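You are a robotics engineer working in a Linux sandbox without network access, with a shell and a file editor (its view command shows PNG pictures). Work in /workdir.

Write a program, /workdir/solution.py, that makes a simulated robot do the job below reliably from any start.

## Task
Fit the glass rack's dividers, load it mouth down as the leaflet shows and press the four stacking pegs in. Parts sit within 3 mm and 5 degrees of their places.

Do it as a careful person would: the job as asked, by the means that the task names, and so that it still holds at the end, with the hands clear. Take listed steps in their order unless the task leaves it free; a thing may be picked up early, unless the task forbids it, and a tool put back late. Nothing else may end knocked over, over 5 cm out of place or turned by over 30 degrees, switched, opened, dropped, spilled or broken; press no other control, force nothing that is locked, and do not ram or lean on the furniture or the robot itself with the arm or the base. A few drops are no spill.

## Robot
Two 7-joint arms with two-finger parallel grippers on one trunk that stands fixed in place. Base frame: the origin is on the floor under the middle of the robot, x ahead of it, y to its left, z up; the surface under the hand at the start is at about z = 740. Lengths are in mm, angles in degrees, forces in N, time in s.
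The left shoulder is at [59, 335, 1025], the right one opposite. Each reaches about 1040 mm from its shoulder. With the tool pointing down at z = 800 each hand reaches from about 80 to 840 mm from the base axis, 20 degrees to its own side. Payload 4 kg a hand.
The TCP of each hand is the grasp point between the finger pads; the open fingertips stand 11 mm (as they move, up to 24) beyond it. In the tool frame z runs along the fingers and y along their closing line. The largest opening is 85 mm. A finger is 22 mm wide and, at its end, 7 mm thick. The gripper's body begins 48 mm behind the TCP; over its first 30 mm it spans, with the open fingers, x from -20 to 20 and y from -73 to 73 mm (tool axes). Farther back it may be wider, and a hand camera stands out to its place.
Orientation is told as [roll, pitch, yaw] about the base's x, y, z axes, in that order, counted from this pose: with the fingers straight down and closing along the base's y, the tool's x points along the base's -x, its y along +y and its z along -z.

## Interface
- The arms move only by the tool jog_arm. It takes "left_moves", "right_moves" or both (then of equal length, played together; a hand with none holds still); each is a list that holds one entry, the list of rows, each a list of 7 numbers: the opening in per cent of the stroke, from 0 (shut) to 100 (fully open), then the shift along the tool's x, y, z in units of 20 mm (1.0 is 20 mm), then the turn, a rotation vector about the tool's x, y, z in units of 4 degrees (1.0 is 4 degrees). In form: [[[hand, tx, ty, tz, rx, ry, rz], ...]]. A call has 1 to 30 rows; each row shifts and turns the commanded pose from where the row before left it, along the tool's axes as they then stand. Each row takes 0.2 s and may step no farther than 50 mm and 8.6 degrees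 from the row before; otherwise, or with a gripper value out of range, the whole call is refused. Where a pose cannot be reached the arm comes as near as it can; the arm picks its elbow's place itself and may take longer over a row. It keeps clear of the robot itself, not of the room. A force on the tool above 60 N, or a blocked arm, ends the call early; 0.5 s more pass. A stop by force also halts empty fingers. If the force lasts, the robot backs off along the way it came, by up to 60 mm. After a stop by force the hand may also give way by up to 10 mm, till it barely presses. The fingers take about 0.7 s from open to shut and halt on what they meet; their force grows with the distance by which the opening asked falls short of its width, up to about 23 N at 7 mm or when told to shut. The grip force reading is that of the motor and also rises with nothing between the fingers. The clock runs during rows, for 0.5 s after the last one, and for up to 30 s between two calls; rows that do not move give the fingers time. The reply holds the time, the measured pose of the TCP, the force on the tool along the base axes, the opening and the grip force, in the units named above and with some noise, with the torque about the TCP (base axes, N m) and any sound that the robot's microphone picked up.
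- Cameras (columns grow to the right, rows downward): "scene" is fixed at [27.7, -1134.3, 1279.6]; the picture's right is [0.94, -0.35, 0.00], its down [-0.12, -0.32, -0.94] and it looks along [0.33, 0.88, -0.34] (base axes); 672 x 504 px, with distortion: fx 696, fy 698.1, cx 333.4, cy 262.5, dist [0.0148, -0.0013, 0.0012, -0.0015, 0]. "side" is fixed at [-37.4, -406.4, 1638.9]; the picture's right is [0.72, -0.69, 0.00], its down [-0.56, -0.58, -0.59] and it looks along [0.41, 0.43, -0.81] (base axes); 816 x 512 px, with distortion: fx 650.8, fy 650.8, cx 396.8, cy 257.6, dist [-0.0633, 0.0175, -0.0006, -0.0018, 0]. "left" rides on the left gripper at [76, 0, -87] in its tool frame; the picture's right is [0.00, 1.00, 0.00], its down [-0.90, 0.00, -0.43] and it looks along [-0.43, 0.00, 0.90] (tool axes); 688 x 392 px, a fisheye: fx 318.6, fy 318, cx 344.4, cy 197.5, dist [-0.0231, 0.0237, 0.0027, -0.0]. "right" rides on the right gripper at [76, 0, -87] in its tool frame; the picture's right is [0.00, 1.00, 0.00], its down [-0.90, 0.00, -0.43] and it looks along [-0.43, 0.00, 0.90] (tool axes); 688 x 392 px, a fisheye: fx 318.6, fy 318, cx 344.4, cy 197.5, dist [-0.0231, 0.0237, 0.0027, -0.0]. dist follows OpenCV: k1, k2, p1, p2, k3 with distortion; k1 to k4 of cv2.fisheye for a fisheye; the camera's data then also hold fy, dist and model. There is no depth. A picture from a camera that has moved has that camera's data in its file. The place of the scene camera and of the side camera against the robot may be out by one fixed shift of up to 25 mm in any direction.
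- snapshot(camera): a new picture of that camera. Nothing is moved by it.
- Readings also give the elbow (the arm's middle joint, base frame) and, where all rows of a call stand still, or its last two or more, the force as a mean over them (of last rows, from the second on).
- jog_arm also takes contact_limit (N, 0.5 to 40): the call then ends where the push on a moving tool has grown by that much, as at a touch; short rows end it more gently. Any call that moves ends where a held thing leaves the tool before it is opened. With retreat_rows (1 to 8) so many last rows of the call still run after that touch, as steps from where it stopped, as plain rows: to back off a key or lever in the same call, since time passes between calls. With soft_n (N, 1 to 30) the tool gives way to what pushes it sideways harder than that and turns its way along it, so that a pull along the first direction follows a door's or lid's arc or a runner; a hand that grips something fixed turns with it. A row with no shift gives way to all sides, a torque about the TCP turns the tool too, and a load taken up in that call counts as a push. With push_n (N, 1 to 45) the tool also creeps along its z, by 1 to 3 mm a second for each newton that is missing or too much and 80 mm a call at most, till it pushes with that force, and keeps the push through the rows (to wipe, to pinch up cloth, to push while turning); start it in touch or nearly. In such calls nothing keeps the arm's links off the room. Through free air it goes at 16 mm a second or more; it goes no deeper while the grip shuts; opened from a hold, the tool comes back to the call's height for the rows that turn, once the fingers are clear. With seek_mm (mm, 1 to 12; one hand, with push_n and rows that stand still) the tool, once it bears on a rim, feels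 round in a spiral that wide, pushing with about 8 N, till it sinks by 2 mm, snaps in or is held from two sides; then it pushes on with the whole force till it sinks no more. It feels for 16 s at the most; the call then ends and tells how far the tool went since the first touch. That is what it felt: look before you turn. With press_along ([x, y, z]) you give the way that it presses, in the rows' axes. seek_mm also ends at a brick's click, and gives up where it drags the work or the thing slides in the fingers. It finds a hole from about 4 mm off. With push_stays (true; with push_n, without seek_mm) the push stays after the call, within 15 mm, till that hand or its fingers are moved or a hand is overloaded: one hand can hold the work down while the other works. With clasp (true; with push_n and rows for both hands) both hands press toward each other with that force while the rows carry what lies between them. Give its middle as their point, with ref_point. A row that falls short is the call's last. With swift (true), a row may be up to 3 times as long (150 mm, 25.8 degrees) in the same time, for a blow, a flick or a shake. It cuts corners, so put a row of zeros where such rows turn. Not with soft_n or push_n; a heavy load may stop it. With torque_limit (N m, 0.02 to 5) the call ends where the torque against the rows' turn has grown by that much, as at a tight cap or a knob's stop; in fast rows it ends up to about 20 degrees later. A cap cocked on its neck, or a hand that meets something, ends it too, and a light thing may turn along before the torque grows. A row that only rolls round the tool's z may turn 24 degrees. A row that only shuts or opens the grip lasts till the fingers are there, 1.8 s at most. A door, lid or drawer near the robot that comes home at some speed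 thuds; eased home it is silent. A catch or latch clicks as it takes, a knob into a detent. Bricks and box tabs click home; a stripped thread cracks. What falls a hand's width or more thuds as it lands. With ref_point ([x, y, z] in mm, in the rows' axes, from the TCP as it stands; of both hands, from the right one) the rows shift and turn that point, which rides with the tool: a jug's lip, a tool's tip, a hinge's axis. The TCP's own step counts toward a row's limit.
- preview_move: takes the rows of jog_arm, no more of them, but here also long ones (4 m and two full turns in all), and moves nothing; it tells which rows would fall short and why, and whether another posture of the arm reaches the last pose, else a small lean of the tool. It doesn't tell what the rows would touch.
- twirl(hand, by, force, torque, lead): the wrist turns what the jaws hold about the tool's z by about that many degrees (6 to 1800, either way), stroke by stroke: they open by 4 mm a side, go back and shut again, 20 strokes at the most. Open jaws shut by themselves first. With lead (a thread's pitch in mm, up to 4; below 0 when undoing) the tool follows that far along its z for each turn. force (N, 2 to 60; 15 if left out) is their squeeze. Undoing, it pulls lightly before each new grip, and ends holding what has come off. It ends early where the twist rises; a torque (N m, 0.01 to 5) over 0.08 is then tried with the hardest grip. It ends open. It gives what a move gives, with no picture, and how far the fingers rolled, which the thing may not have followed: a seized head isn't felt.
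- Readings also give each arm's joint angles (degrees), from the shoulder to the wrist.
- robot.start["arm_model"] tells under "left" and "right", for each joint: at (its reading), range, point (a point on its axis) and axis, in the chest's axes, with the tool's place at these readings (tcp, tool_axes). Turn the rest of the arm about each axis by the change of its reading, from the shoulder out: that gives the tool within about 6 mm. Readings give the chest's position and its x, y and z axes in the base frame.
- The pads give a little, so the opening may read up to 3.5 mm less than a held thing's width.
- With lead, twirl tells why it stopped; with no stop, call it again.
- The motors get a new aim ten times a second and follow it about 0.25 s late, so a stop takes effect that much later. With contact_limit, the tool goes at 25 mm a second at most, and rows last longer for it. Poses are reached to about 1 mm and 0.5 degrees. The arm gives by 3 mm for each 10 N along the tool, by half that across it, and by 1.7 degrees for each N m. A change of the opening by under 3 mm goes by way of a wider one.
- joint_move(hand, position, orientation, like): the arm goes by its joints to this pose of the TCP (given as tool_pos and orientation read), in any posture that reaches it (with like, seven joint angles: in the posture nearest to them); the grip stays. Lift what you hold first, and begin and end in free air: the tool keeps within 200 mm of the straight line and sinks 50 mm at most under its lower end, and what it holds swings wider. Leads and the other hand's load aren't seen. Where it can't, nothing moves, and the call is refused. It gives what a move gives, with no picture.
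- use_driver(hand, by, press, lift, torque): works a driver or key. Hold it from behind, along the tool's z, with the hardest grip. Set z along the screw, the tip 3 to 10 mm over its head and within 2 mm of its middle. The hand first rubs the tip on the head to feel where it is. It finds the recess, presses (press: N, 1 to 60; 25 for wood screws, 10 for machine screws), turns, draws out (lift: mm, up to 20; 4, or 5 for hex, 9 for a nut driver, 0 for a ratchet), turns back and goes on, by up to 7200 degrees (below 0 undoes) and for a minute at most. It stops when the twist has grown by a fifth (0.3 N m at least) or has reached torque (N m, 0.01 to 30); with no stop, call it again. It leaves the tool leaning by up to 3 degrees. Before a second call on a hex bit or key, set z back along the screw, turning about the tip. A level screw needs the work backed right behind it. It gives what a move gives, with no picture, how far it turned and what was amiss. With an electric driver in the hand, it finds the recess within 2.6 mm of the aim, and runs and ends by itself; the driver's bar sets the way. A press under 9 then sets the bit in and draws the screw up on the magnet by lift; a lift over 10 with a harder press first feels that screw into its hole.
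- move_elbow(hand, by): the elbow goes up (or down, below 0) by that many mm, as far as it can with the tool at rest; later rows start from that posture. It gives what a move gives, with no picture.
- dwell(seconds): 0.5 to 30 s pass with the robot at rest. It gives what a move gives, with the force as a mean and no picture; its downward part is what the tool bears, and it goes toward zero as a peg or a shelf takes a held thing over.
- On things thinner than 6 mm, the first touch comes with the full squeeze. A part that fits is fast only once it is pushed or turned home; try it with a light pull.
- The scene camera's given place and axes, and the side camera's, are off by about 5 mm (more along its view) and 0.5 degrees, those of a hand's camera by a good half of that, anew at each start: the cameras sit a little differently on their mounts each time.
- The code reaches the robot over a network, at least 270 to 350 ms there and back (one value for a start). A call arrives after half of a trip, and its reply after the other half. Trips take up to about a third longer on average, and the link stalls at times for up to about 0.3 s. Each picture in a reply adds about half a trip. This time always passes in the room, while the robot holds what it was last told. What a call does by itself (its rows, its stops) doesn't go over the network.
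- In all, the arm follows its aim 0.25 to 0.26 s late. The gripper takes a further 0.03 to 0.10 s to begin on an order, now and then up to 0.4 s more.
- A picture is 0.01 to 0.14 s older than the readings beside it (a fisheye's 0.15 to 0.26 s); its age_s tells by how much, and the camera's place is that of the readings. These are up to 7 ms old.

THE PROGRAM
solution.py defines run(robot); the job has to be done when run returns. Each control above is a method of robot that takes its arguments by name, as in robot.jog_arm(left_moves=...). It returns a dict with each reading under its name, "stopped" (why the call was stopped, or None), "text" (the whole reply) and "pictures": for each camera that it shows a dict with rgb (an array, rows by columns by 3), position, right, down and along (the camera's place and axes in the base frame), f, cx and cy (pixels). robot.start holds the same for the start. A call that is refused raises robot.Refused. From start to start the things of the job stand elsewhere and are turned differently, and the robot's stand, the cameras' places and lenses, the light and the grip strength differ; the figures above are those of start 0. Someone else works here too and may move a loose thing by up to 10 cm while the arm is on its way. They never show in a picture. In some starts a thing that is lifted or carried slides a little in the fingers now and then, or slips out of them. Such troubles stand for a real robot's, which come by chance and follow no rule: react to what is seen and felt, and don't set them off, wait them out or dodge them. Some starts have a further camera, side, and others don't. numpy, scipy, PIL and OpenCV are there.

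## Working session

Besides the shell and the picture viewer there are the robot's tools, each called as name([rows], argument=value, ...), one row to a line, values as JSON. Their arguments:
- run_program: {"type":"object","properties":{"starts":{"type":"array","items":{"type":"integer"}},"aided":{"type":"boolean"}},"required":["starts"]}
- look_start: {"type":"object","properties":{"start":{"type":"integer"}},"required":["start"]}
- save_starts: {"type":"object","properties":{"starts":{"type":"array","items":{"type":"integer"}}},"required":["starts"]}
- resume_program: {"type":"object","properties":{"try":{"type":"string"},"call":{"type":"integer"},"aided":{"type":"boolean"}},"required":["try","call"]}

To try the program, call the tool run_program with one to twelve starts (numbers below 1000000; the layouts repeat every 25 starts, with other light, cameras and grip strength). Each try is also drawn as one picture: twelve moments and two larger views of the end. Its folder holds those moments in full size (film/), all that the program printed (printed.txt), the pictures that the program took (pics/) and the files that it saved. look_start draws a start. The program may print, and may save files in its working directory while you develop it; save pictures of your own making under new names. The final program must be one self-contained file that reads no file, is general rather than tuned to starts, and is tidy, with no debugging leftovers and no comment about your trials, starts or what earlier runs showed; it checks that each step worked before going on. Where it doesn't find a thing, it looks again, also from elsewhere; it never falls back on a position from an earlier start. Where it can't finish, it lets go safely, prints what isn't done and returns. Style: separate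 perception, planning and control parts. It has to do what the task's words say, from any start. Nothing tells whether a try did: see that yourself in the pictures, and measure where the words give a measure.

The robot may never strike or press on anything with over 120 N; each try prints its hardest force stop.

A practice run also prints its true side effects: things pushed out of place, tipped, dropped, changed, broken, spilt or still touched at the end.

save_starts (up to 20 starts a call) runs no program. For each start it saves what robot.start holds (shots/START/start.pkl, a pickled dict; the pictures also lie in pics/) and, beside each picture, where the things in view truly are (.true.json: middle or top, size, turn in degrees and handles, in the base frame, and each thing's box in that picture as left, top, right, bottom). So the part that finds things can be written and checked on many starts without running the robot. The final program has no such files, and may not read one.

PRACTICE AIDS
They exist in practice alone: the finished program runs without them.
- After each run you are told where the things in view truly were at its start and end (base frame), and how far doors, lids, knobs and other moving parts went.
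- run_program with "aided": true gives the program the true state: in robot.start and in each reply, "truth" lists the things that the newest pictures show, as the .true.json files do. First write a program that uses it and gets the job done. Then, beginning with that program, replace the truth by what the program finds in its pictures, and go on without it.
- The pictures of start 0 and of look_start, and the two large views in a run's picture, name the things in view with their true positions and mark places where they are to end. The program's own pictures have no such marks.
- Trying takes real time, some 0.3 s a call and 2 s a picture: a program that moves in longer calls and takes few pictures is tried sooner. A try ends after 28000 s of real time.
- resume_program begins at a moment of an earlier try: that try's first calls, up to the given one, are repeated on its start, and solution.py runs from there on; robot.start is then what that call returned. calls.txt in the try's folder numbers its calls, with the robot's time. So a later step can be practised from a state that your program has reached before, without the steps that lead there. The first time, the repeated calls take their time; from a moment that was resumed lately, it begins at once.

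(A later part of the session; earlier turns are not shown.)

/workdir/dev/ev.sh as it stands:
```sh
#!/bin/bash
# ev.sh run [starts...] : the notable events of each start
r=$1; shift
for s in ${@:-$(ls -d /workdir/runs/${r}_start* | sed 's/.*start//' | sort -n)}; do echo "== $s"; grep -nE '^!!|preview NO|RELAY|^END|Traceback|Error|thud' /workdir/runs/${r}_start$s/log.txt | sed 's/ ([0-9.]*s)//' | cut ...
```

run_program(starts=[43,168,193,218,243,268,94,95,96,97,98,99])

```text
start 43: the program ran to its end; ended at 984 s after 581 calls; force stops 0; side effects: none; picture: runs/035_start43/film.png
truly, at the start (base frame, mm): 
truly, at the end (base frame, mm): glass rack middle [613.0, -5.0, 770.0], turned -177.0 degrees; blue divider middle [611.0, 29.0, 773.0], turned -177.0 degrees; yellow divider middle [645.0, -3.0, 773.0], turned -87.0 degrees; blue divider middle [614.0, -37.0, 773.0], turned -177.0 degrees; yellow divider middle [580.0, -6.0, 773.0], turned -87.0 degrees; brass measure middle [544.0, 58.0, 784.0], turned 76.0 degrees; brass measure middle [677.0, 65.0, 784.0], turned 156.0 degrees; brass measure middle [610.0, 61.0, 784.0], turned 75.0 degrees; green beaker middle [614.0, -5.0, 787.0], turned 90.0 degrees; green beaker middle [547.0, -8.0, 787.0], turned 75.0 degrees; green beaker middle [680.0, -2.0, 787.0], turned 91.0 degrees; tasting glass middle [617.0, -70.0, 790.0], turned 91.0 degrees; tasting glass middle [682.0, -67.0, 790.0], turned 76.0 degrees; tasting glass middle [550.0, -74.0, 790.0], turned 76.0 degrees; stacking peg middle [726.0, -107.0, 815.0], turned -109.0 degrees; stacking peg middle [500.0, 98.0, 815.0], turned 125.0 degrees

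start 168: the program ran to its end; ended at 80 s after 40 calls; force stops 0; side effects: none; picture: runs/035_start168/film.png
truly, at the start (base frame, mm): 
truly, at the end (base frame, mm): 
Stopped: the rack and the leaflet were not both seen.
Not done: 2 of 2 of the kind 'blue divider' not seen in place.
Not done: 2 of 2 of the kind 'yellow divider' not seen in place.
Not done: 3 of 3 of the kind 'tasting glass' not seen in place.
Not done: 3 of 3 of the kind 'green beaker' not seen in place.
Not done: 3 of 3 of the kind 'brass measure' not seen in place.
Not done: 4 of 4 of the kind 'stacking peg' not seen in place.

start 193: the program ran to its end; ended at 888 s after 527 calls; force stops 0; side effects: none; picture: runs/035_start193/film.png
truly, at the start (base frame, mm): 
truly, at the end (base frame, mm): glass rack middle [612.0, -8.0, 770.0], turned -176.0 degrees; blue divider middle [610.0, 24.0, 773.0], turned -176.0 degrees; yellow divider middle [645.0, -6.0, 773.0], turned -86.0 degrees; blue divider middle [614.0, -42.0, 773.0], turned -176.0 degrees; yellow divider middle [579.0, -11.0, 773.0], turned -86.0 degrees; brass measure middle [542.0, 53.0, 784.0], turned 2.0 degrees; brass measure middle [674.0, 63.0, 784.0], turned -178.0 degrees; brass measure middle [607.0, 58.0, 784.0], turned 92.0 degrees; green beaker middle [545.0, -14.0, 787.0], turned 91.0 degrees; green beaker middle [611.0, -9.0, 787.0], turned 91.0 degrees; green beaker middle [678.0, -3.0, 787.0], turned 2.0 degrees; tasting glass middle [615.0, -75.0, 790.0], turned 92.0 degrees; tasting glass middle [549.0, -79.0, 790.0], turned 91.0 degrees; tasting glass middle [681.0, -70.0, 790.0], turned 62.0 degrees; stacking peg middle [726.0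, -109.0, 814.0], turned -108.0 degrees; stacking peg middle [497.0, 93.0, 815.0], turned 141.0 degrees

start 218: the program ran to its end; ended at 947 s after 568 calls; force stops 0; side effects: none; picture: runs/035_start218/film.png
truly, at the start (base frame, mm): 
truly, at the end (base frame, mm): glass rack middle [611.0, -8.0, 770.0], turned -177.0 degrees; blue divider middle [609.0, 25.0, 773.0], turned -177.0 degrees; yellow divider middle [644.0, -6.0, 773.0], turned -87.0 degrees; blue divider middle [613.0, -41.0, 773.0], turned -177.0 degrees; yellow divider middle [579.0, -10.0, 773.0], turned -87.0 degrees; brass measure middle [542.0, 55.0, 784.0], turned 76.0 degrees; brass measure middle [674.0, 62.0, 784.0], turned 47.0 degrees; brass measure middle [608.0, 58.0, 784.0], turned 91.0 degrees; green beaker middle [677.0, -5.0, 787.0], turned -29.0 degrees; green beaker middle [545.0, -11.0, 787.0], turned 76.0 degrees; green beaker middle [612.0, -7.0, 787.0], turned 75.0 degrees; tasting glass middle [615.0, -73.0, 790.0], turned 91.0 degrees; tasting glass middle [549.0, -76.0, 790.0], turned 46.0 degrees; tasting glass middle [680.0, -70.0, 790.0], turned 107.0 degrees; stacking peg middle [725.0, -110.0, 815.0], turned 177.0 degrees; stacking peg middle [498.0, 95.0, 815.0], turned 141.0 degrees

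start 243: the program ran to its end; ended at 933 s after 568 calls; force stops 0; side effects: none; picture: runs/035_start243/film.png
truly, at the start (base frame, mm): 
truly, at the end (base frame, mm): glass rack middle [613.0, -5.0, 770.0], turned -177.0 degrees; blue divider middle [611.0, 27.0, 773.0], turned -177.0 degrees; yellow divider middle [646.0, -4.0, 773.0], turned -87.0 degrees; blue divider middle [615.0, -39.0, 773.0], turned -177.0 degrees; yellow divider middle [580.0, -8.0, 773.0], turned -87.0 degrees; brass measure middle [608.0, 61.0, 784.0], turned 91.0 degrees; brass measure middle [675.0, 64.0, 784.0], turned 76.0 degrees; brass measure middle [544.0, 57.0, 784.0], turned 107.0 degrees; green beaker middle [546.0, -8.0, 787.0], turned 91.0 degrees; green beaker middle [614.0, -6.0, 787.0], turned 92.0 degrees; green beaker middle [680.0, -1.0, 787.0], turned 75.0 degrees; tasting glass middle [683.0, -67.0, 790.0], turned 76.0 degrees; tasting glass middle [616.0, -70.0, 790.0], turned 91.0 degrees; tasting glass middle [551.0, -75.0, 790.0], turned 87.0 degrees; stacking peg middle [727.0, -107.0, 814.0], turned -108.0 degrees; stacking peg middle [499.0, 96.0, 815.0], turned 126.0 degrees

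start 268: the program ran to its end; ended at 858 s after 538 calls; force stops 0; side effects: none; picture: runs/035_start268/film.png
truly, at the start (base frame, mm): 
truly, at the end (base frame, mm): glass rack middle [610.0, -8.0, 770.0], turned -177.0 degrees; blue divider middle [608.0, 25.0, 773.0], turned -176.0 degrees; yellow divider middle [644.0, -6.0, 773.0], turned -87.0 degrees; blue divider middle [612.0, -41.0, 773.0], turned -176.0 degrees; yellow divider middle [578.0, -10.0, 773.0], turned -87.0 degrees; brass measure middle [540.0, 55.0, 784.0], turned 77.0 degrees; brass measure middle [671.0, 62.0, 784.0], turned 62.0 degrees; brass measure middle [606.0, 59.0, 784.0], turned 77.0 degrees; green beaker middle [545.0, -12.0, 787.0], turned 91.0 degrees; green beaker middle [611.0, -9.0, 787.0], turned 62.0 degrees; green beaker middle [676.0, -3.0, 787.0], turned -88.0 degrees; tasting glass middle [613.0, -74.0, 790.0], turned 92.0 degrees; tasting glass middle [548.0, -77.0, 790.0], turned 47.0 degrees; tasting glass middle [680.0, -70.0, 790.0], turned 122.0 degrees; stacking peg middle [725.0, -110.0, 815.0], turned -108.0 degrees; stacking peg middle [496.0, 94.0, 815.0], turned 141.0 degrees

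start 94: the program ran to its end; ended at 900 s after 557 calls; force stops 0; side effects: none; picture: runs/035_start94/film.png
truly, at the start (base frame, mm): 
truly, at the end (base frame, mm): glass rack middle [407.0, -67.0, 770.0], turned -90.0 degrees; blue divider middle [374.0, -67.0, 773.0], turned -90.0 degrees; yellow divider middle [407.0, -35.0, 773.0], turned 0.0 degrees; blue divider middle [440.0, -67.0, 773.0], turned -90.0 degrees; yellow divider middle [407.0, -101.0, 773.0], turned -180.0 degrees; brass measure middle [341.0, -1.0, 784.0], turned 60.0 degrees; brass measure middle [341.0, -135.0, 784.0], turned 90.0 degrees; brass measure middle [341.0, -67.0, 784.0], turned 91.0 degrees; green beaker middle [407.0, -68.0, 787.0], turned 90.0 degrees; green beaker middle [406.0, -1.0, 787.0], turned 90.0 degrees; green beaker middle [406.0, -133.0, 787.0], turned 121.0 degrees; tasting glass middle [472.0, -2.0, 790.0], turned 88.0 degrees; tasting glass middle [472.0, -134.0, 790.0], turned 90.0 degrees; tasting glass middle [472.0, -66.0, 790.0], turned 43.0 degrees; stacking peg middle [515.0, -175.0, 815.0], turned -50.0 degrees; stacking peg middle [299.0, -175.0, 815.0], turned 162.0 degrees

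start 95: the program ran to its end; ended at 1314 s after 838 calls; force stops 0; side effects: none; picture: runs/035_start95/film.png
truly, at the start (base frame, mm): glass rack middle [407.0, -5.0, 770.0], turned 167.0 degrees; blue divider middle [579.0, 289.0, 771.0], turned -89.0 degrees; yellow divider middle [524.0, 288.0, 771.0], turned -89.0 degrees; blue divider middle [468.0, 287.0, 771.0], turned -89.0 degrees; yellow divider middle [413.0, 287.0, 771.0], turned -89.0 degrees; brass measure middle [559.0, -219.0, 782.0], turned 91.0 degrees; brass measure middle [461.0, -386.0, 782.0], turned 91.0 degrees; brass measure middle [360.0, -304.0, 782.0], turned 91.0 degrees; green beaker middle [560.0, -302.0, 785.0], turned 91.0 degrees; green beaker middle [459.0, -220.0, 785.0], turned 91.0 degrees; green beaker middle [361.0, -387.0, 785.0], turned 91.0 degrees; tasting glass middle [359.0, -221.0, 788.0], turned 91.0 degrees; tasting glass middle [460.0, -303.0, 788.0], turned 91.0 degrees; tasting glass middle [561.0, -385.0, 788.0], turned 91.0 degrees; stacking peg middle [497.0, 252.0, 771.0], turned -2.0 degrees; stacking peg middle [513.0, 170.0, 771.0], turned 89.0 degrees
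truly, at the end (base frame, mm): glass rack middle [406.0, -5.0, 770.0], turned 167.0 degrees; blue divider middle [414.0, 27.0, 773.0], turned -13.0 degrees; yellow divider middle [374.0, 3.0, 773.0], turned -103.0 degrees; blue divider middle [399.0, -37.0, 773.0], turned -13.0 degrees; yellow divider middle [438.0, -13.0, 773.0], turned -103.0 degrees; brass measure middle [487.0, 44.0, 784.0], turned 93.0 degrees; brass measure middle [357.0, 74.0, 784.0], turned 94.0 degrees; brass measure middle [422.0, 59.0, 784.0], turned 94.0 degrees; green beaker middle [407.0, -6.0, 787.0], turned -89.0 degrees; green beaker middle [471.0, -20.0, 787.0], turned 93.0 degrees; green beaker middle [342.0, 9.0, 787.0], turned 123.0 degrees; tasting glass middle [455.0, -85.0, 790.0], turned 93.0 degrees; tasting glass middle [391.0, -69.0, 790.0], turned 93.0 degrees; tasting glass middle [327.0, -54.0, 790.0], turned 93.0 degrees; stacking peg middle [536.0, 75.0, 815.0], turned -1.0 degrees; stacking peg middle [277.0, -86.0, 815.0], turned 91.0 degrees

start 96: the program ran to its end; ended at 877 s after 535 calls; force stops 0; side effects: none; picture: runs/035_start96/film.png
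truly, at the start (base frame, mm): 
truly, at the end (base frame, mm): glass rack middle [454.0, 38.0, 770.0], turned -92.0 degrees; blue divider middle [422.0, 39.0, 773.0], turned -92.0 degrees; yellow divider middle [456.0, 71.0, 773.0], turned -2.0 degrees; blue divider middle [488.0, 37.0, 773.0], turned -92.0 degrees; yellow divider middle [454.0, 5.0, 773.0], turned 178.0 degrees; brass measure middle [390.0, 107.0, 784.0], turned 56.0 degrees; brass measure middle [385.0, -25.0, 784.0], turned 86.0 degrees; brass measure middle [388.0, 40.0, 784.0], turned 86.0 degrees; green beaker middle [454.0, 38.0, 787.0], turned 87.0 degrees; green beaker middle [457.0, 104.0, 787.0], turned 87.0 degrees; green beaker middle [453.0, -28.0, 787.0], turned 87.0 degrees; tasting glass middle [523.0, 101.0, 790.0], turned 87.0 degrees; tasting glass middle [518.0, -30.0, 790.0], turned 86.0 degrees; tasting glass middle [520.0, 37.0, 790.0], turned 71.0 degrees; stacking peg middle [566.0, 142.0, 815.0], turned 161.0 degrees; stacking peg middle [559.0, -73.0, 815.0], turned 52.0 degrees

start 97: the program ran to its end; ended at 887 s after 546 calls; force stops 0; side effects: none; picture: runs/035_start97/film.png
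truly, at the start (base frame, mm): glass rack middle [419.0, -2.0, 770.0], turned 82.0 degrees; blue divider middle [578.0, 298.0, 771.0], turned -90.0 degrees; yellow divider middle [523.0, 297.0, 771.0], turned -90.0 degrees; blue divider middle [468.0, 297.0, 771.0], turned -90.0 degrees; yellow divider middle [413.0, 296.0, 771.0], turned -90.0 degrees; brass measure middle [557.0, -209.0, 782.0], turned 90.0 degrees; brass measure middle [458.0, -376.0, 782.0], turned 90.0 degrees; brass measure middle [357.0, -294.0, 782.0], turned 90.0 degrees; green beaker middle [558.0, -292.0, 785.0], turned 90.0 degrees; green beaker middle [457.0, -210.0, 785.0], turned 90.0 degrees; green beaker middle [358.0, -377.0, 785.0], turned 90.0 degrees; tasting glass middle [357.0, -211.0, 788.0], turned 90.0 degrees; tasting glass middle [457.0, -293.0, 788.0], turned 90.0 degrees; tasting glass middle [558.0, -375.0, 788.0], turned 90.0 degrees; stacking peg middle [297.0, 225.0, 771.0], turned -39.0 degrees; stacking peg middle [651.0, 254.0, 767.0], turned -14.0 degrees
truly, at the end (base frame, mm): glass rack middle [418.0, -5.0, 770.0], turned 82.0 degrees; blue divider middle [385.0, 0.0, 773.0], turned -98.0 degrees; yellow divider middle [423.0, 27.0, 773.0], turned -8.0 degrees; blue divider middle [451.0, -10.0, 773.0], turned -98.0 degrees; yellow divider middle [414.0, -37.0, 773.0], turned -8.0 degrees; brass measure middle [493.0, 52.0, 784.0], turned 97.0 degrees; brass measure middle [473.0, -79.0, 784.0], turned 97.0 degrees; brass measure middle [484.0, -13.0, 784.0], turned 97.0 degrees; green beaker middle [418.0, -5.0, 787.0], turned 98.0 degrees; green beaker middle [428.0, 60.0, 787.0], turned 97.0 degrees; green beaker middle [409.0, -70.0, 787.0],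 turned 97.0 degrees; tasting glass middle [362.0, 71.0, 790.0], turned 97.0 degrees; tasting glass middle [351.0, 5.0, 790.0], turned 97.0 degrees; tasting glass middle [343.0, -61.0, 790.0], turned 97.0 degrees; stacking peg middle [509.0, -127.0, 814.0], turned -31.0 degrees; stacking peg middle [295.0, -96.0, 815.0], turned -7.0 degrees

start 98: the program ran to its end; ended at 915 s after 559 calls; force stops 0; side effects: none; picture: runs/035_start98/film.png
truly, at the start (base frame, mm): 
truly, at the end (base frame, mm): glass rack middle [577.0, -116.0, 770.0], turned -89.0 degrees; blue divider middle [610.0, -115.0, 773.0], turned -89.0 degrees; yellow divider middle [577.0, -82.0, 773.0], turned -179.0 degrees; blue divider middle [544.0, -116.0, 773.0], turned -89.0 degrees; yellow divider middle [578.0, -149.0, 773.0], turned -179.0 degrees; brass measure middle [510.0, -52.0, 784.0], turned 91.0 degrees; brass measure middle [513.0, -185.0, 784.0], turned 91.0 degrees; brass measure middle [511.0, -118.0, 784.0], turned 91.0 degrees; green beaker middle [577.0, -116.0, 787.0], turned 91.0 degrees; green beaker middle [576.0, -51.0, 787.0], turned 61.0 degrees; green beaker middle [578.0, -182.0, 787.0], turned 91.0 degrees; tasting glass middle [642.0, -49.0, 790.0], turned 46.0 degrees; tasting glass middle [643.0, -115.0, 790.0], turned 91.0 degrees; tasting glass middle [645.0, -180.0, 790.0], turned 121.0 degrees; stacking peg middle [684.0, -6.0, 815.0], turned 27.0 degrees; stacking peg middle [472.0, -226.0, 815.0], turned -29.0 degrees

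start 99: the program ran to its end; ended at 916 s after 572 calls; force stops 0; side effects: none; picture: runs/035_start99/film.png
truly, at the start (base frame, mm): glass rack middle [539.0, -109.0, 770.0], turned 90.0 degrees; blue divider middle [689.0, 202.0, 771.0], turned -91.0 degrees; yellow divider middle [634.0, 203.0, 771.0], turned -91.0 degrees; blue divider middle [579.0, 204.0, 771.0], turned -91.0 degrees; yellow divider middle [524.0, 204.0, 771.0], turned -91.0 degrees; brass measure middle [658.0, -304.0, 782.0], turned 89.0 degrees; brass measure middle [556.0, -469.0, 782.0], turned 89.0 degrees; brass measure middle [457.0, -385.0, 782.0], turned 89.0 degrees; green beaker middle [657.0, -387.0, 785.0], turned 89.0 degrees; green beaker middle [558.0, -303.0, 785.0], turned 89.0 degrees; green beaker middle [456.0, -468.0, 785.0], turned 89.0 degrees; tasting glass middle [458.0, -302.0, 788.0], turned 89.0 degrees; tasting glass middle [557.0, -386.0, 788.0], turned 89.0 degrees; tasting glass middle [656.0, -470.0, 788.0], turned 89.0 degrees; stacking peg middle [406.0, 80.0, 771.0], turned -96.0 degrees; stacking peg middle [391.0, -79.0, 767.0], turned 113.0 degrees
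truly, at the end (base frame, mm): glass rack middle [537.0, -112.0, 770.0], turned 89.0 degrees; blue divider middle [570.0, -113.0, 773.0], turned -90.0 degrees; yellow divider middle [537.0, -80.0, 773.0], turned -1.0 degrees; blue divider middle [504.0, -112.0, 773.0], turned -90.0 degrees; yellow divider middle [537.0, -145.0, 773.0], turned 179.0 degrees; brass measure middle [604.0, -47.0, 784.0], turned 89.0 degrees; brass measure middle [603.0, -179.0, 784.0], turned 56.0 degrees; brass measure middle [604.0, -113.0, 784.0], turned 89.0 degrees; green beaker middle [537.0, -113.0, 787.0], turned 89.0 degrees; green beaker middle [539.0, -46.0, 787.0], turned 119.0 degrees; green beaker middle [537.0, -179.0, 787.0], turned 89.0 degrees; tasting glass middle [472.0, -46.0, 790.0], turned 44.0 degrees; tasting glass middle [472.0, -112.0, 790.0], turned 89.0 degrees; tasting glass middle [470.0, -177.0, 790.0], turned 77.0 degrees; stacking peg middle [647.0, -5.0, 815.0], turned -101.0 degrees; stacking peg middle [429.0, -219.0, 815.0], turned 112.0 degrees
```

```bash
cd /workdir && cat runs/035_start168/log.txt | cut -c1-200 | head -60; ls runs/035_start168 runs/035_start168/pics; W=170 N=24 dev/ev.sh 035 | grep -vE "no route|untwist|preview|TUMBLED"
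```

```text
     #2 r t3.4 n11 [ 445.4 -448.1 1032.3] e [0.4 1.9 2.3] [ 0. -0.  0.] F [ 0.  -0.6 -0.5] w 85.1    
     look v001 right [ 445.4 -448.1 1032.3] call 3
     #4 l t5.8 n5 [ 419.8   59.8 1040.9] e [-0.2 -0.2  0.9] [ 0. -0.  0.] F [ 1.  -0.1  0.6] w 85.1    
     look v002 left [ 419.8   59.8 1040.9] call 5
     #6 l t9.8 n5 [ 400.   -80.  1040.6] e [0.  0.  0.6] [ 0. -0.  0.] F [ 0.1  0.7 -0.3] w 85.1    
     look v003 left [ 400.   -80.  1040.6] call 7
     #8 l t14.8 n11 [ 471.6  200.9 1039.8] e [ 1.6  0.9 -0.2] [ 0. -0.  0.] F [ 0.7 -0.2 -0.5] w 85.1    
     look v004 left [ 471.6  200.9 1039.8] call 9
!! SETBACK in survey : the rack and the leaflet were not both seen
     look v005 right [ 445.5 -448.3 1032.1] call 10
     #11 l t19.5 n5 [ 419.4   60.8 1039.3] e [-0.6  0.8 -0.7] [ 0. -0.  0.] F [-0.1 -0.8  0.7] w 85.1    
     look v006 left [ 419.4   60.8 1039.3] call 12
     #13 l t23.2 n5 [ 400.8  -79.  1040.4] e [0.8 1.  0.4] [ 0. -0.  0.] F [-0.3  0.4  0.3] w 85.1    
     look v007 left [ 400.8  -79.  1040.4] call 14
     #15 l t28.3 n11 [ 469.3  199.9 1039.2] e [-0.7 -0.1 -0.8] [ 0. -0.  0.] F [ 0.6 -0.1  0.2] w 85.1    
     look v008 left [ 469.3  199.9 1039.2] call 16
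!! SETBACK in survey : the rack and the leaflet were not both seen
     #18 l t34.5 n11 [ 446.7  451.4 1030.9] e [1.7 1.4 0.9] [ 0. -0.  0.] F [ 0.8 -0.6  0.5] w 85.1    
!! untwist left -> [ 444.9  450.1 1029.8] [-64.  30. -72.  92.  29.  80. 168.] (0.0s)
!! untwist right -> [ 444.8 -450.1 1030.2] [-64.  30. -72.  92.  29.  80. 169.] (0.0s)
     look v009 right [ 444.8 -450.1 1030.2] call 21
     #22 l t41.7 n13 [ 421.1   60.1 1039.3] e [ 1.1  0.1 -0.7] [ 0. -0.  0.] F [ 0.3 -0.4 -0.2] w 85.1    
     look v010 left [ 421.1   60.1 1039.3] call 23
     #24 l t45.8 n5 [ 398.6  -80.2 1040.7] e [-1.4 -0.2  0.7] [ 0. -0.  0.] F [0.6 0.1 0. ] w 85.1    
     look v011 left [ 398.6  -80.2 1040.7] call 25
     #26 l t51.5 n11 [ 469.3  200.8 1040.8] e [-0.7  0.8  0.8] [ 0. -0.  0.] F [ 0.5 -1.4  0.1] w 85.1    
     look v012 left [ 469.3  200.8 1040.8] call 27
!! SETBACK in survey : the rack and the leaflet were not both seen
     #29 l t57.8 n11 [ 444.   447.6 1030.1] e [-1.  -2.4  0.1] [ 0. -0.  0.] F [-0.5  0.3  0.3] w 85.1    
!! untwist left -> [ 445.   449.6 1030.1] [-65.  32. -76.  92.  32.  81. 166.] (0.0s)
!! untwist right -> [ 444.9 -449.9 1030.2] [-64.  30. -72.  92.  29.  80. 169.] (0.0s)
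     look v013 right [ 444.9 -449.9 1030.2] call 32
     #33 l t63.9 n13 [ 422.1   61.7 1039.8] e [ 2.1  1.7 -0.2] [ 0. -0.  0.] F [-0.5  0.7  0.4] w 85.1    
     look v014 left [ 422.1   61.7 1039.8] call 34
     #35 l t68.0 n5 [ 399.2  -82.6 1041.5] e [-0.8 -2.6  1.5] [ 0. -0.  0.] F [0.4 0.3 0.1] w 85.1    
     look v015 left [ 399.2  -82.6 1041.5] call 36
     #37 l t73.5 n11 [ 469.   201.3 1039.5] e [-1.   1.3 -0.5] [ 0. -0.  0.] F [-0.3 -0.4  0.5] w 85.1    
     look v016 left [ 469.   201.3 1039.5] call 38
!! SETBACK in survey : the rack and the leaflet were not both seen
     #40 l t79.5 n11 [ 442.9  451.8 1028.9] e [-2.1  1.8 -1.1] [ 0. -0.  0.] F [ 1.3 -0.1 -0.3] w 85.1    
END 0
runs/035_start168:
calls.txt
film
film.png
log.txt
pics
printed.txt
solution.py
v001.pkl
v002.pkl
v003.pkl
v004.pkl
v005.pkl
v006.pkl
v007.pkl
v008.pkl
v009.pkl
v010.pkl
v011.pkl
v012.pkl
v013.pkl
v014.pkl
v015.pkl
v016.pkl

runs/035_start168/pics:
000_left.json
000_left.png
000_right.json
000_right.png
000_scene.json
000_scene.png
000_side.json
000_side.png
003_right.json
003_right.png
006_left.json
006_left.png
008_left.json
008_left.png
011_left.json
011_left.png
012_right.json
012_right.png
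014_left.json
014_left.png
017_left.json
017_left.png
020_left.json
020_left.png
026_right.json
026_right.png
029_left.json
029_left.png
031_left.json
031_left.png
034_left.json
034_left.png
040_right.json
040_right.png
043_left.json
043_left.png
045_left.json
045_left.png
048_left.json
048_left.png
== 43
429:!! SETBACK in put_in : the brass measure slipped out of the fingers
440:!! EXAMINED [ 722.7 -362.9  767.9] t91 f0.97
443:RELAY PLAN right brass at [ 722.7 -362.9  767.9] tilt 91 cost 12.3 skew 0 open 66 tool [ 712.7 -364.2  777.8] [ -14.6   -4.7 -157. ] end None None
456:!! HANDOVERS 8 (array([  49.1,   -4.9, -107.7]), array([-38.4,  17.1,  64.7]), array([ 0.,  0., 78.]))
642:END 17
== 94
54:!! EXAMINED [ 504.5 -427.8  788.8] t0 f0.65 | [ 405.2 -345.3  788. ] t0 f0.57 | [ 305.1 -262.   788.7] t0 f0.69
608:END 17
== 95
300:!! SETBACK in put_in : the green beaker slipped out of the fingers
313:!! EXAMINED [ 360.7 -386.6  785.1] t0 f1.00 | [ 382.6 -262.9  767.9] t95 f0.93
315:RELAY PLAN right green at [ 382.6 -262.9  767.9] tilt 95 cost 63.4 skew 0 open 56 tool [ 370.8 -240.3  783.4] [ -22.6   26.2 -220.2] end None None
324:!! SETBACK in fetch : the fingers did not close on the green beaker
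331:RELAY PLAN right green at [ 382.5 -263.1  768. ] tilt 95 cost 60.9 skew 0 open 56 tool [ 370.8 -240.4  783.4] [-22.6  26.2 -40.4] end None None
342:!! SETBACK in fetch : the fingers did not close on the green beaker
348:RELAY PLAN right green at [ 383.  -261.9  767.8] tilt 95 cost 64.3 skew 0 open 56 tool [ 365.2 -240.   785.1] [-20.7   4.6 -37.3] end None None
359:!! SETBACK in fetch : the fingers did not close on the green beaker
365:RELAY PLAN right green at [ 383.3 -261.   767.9] tilt 95 cost 67.7 skew 0 open 56 tool [ 370.6 -238.8  783.2] [-23.6  25.2 -38.3] end None None
373:!! SETBACK in fetch : the fingers met something on their way to the green beaker
378:RELAY PLAN right green at [ 383.4 -261.2  767.8] tilt 95 cost 64.8 skew 0 open 56 tool [ 371.2 -238.8  783.2] [-23.   25.8 -39. ] end None None
386:!! SETBACK in fetch : the fingers did not close on the green beaker
392:RELAY PLAN right green at [ 381.7 -263.2  768.1] tilt 95 cost 63.6 skew 0 open 56 tool [ 364.5 -240.6  785.3] [-20.7   5.1 -39. ] end None None
== 96
55:!! EXAMINED [ 546.4 -341.8  788.9] t0 f0.68 | [ 449.1 -257.5  788.2] t0 f0.54 | [ 351.2 -171.4  788.8] t0 f0.67
57:!! FOUND peg [295.7 -70.4 767.9] tilt 0 fit 0.57
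82:!! EXAMINED [280.7 129.9 767.4] t0 f0.55 | [616.3 388.8 771.6] t0 f0.77 | [295.7 -71.5 767.4] t0 f0.67 | [300.7 518.8 768. ] t1 f0.58
141:!! SETBACK in put_in : the blue divider met something on its way in
604:END 17
== 97
163:!! LOST clear [ 356.6 -211.1  788.3]
164:!! FOUND clear [ 382.6 -221.2  787.8] tilt 0 fit 0.76
165:!! SETBACK in fetch : the tasting glass is no longer under the hand
527:!! LOST peg [479.4 484.9 767.4]
528:!! FOUND peg [496.6 507.5 750.1] tilt 95 fit 0.90
529:!! SETBACK in fetch : the stacking peg or its neighbours are not where they were
602:END 17
== 98
441:!! LOST peg [424.   17.7 749.4]
442:!! FOUND peg [362.3  44.3 749.3] tilt 90 fit 0.62
443:!! SETBACK in fetch : the stacking peg is no longer under the hand
610:END 17
== 99
252:!! LOST clear [ 657.  -470.8  787.9]
253:!! FOUND clear [ 615.1 -465.6  788.2] tilt 0 fit 0.72
254:!! SETBACK in fetch : the tasting glass is no longer under the hand
628:END 17
== 168
9:!! SETBACK in survey : the rack and the leaflet were not both seen
28:!! SETBACK in survey : the rack and the leaflet were not both seen
39:!! SETBACK in survey : the rack and the leaflet were not both seen
41:END 0
== 193
590:END 17
== 218
400:!! LOST brass [ 661.2 -387.6  782.1]
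401:!! SETBACK in fetch : the brass measure or its neighbours are not where they were
413:!! EXAMINED [ 661.  -387.1  782.3] t1 f0.79
618:END 17
== 243
226:!! LOST clear [ 761.1 -390.8  787.9]
227:!! FOUND clear [ 694.3 -338.3  787.9] tilt 0 fit 0.73
228:!! SETBACK in fetch : the tasting glass is no longer under the hand
241:!! SETBACK in put_in : the tasting glass slipped out of the fingers
257:!! EXAMINED [ 698.5 -344.9  788.9] t0 f0.76
352:!! SETBACK in put_in : the green beaker slipped out of the fingers
363:!! EXAMINED [ 564.4 -382.5  785.9] t0 f0.96
625:END 17
== 268
108:!! LOST yellow [752.3 282.9 771.1]
109:!! FOUND yellow [748.3 283.4 771.1] tilt 5 fit 0.89
404:!! LOST brass [ 660.8 -387.9  781.9]
405:!! SETBACK in fetch : the brass measure or its neighbours are not where they were
416:!! EXAMINED [ 660.9 -387.4  782.3] t0 f0.87
597:END 17
```

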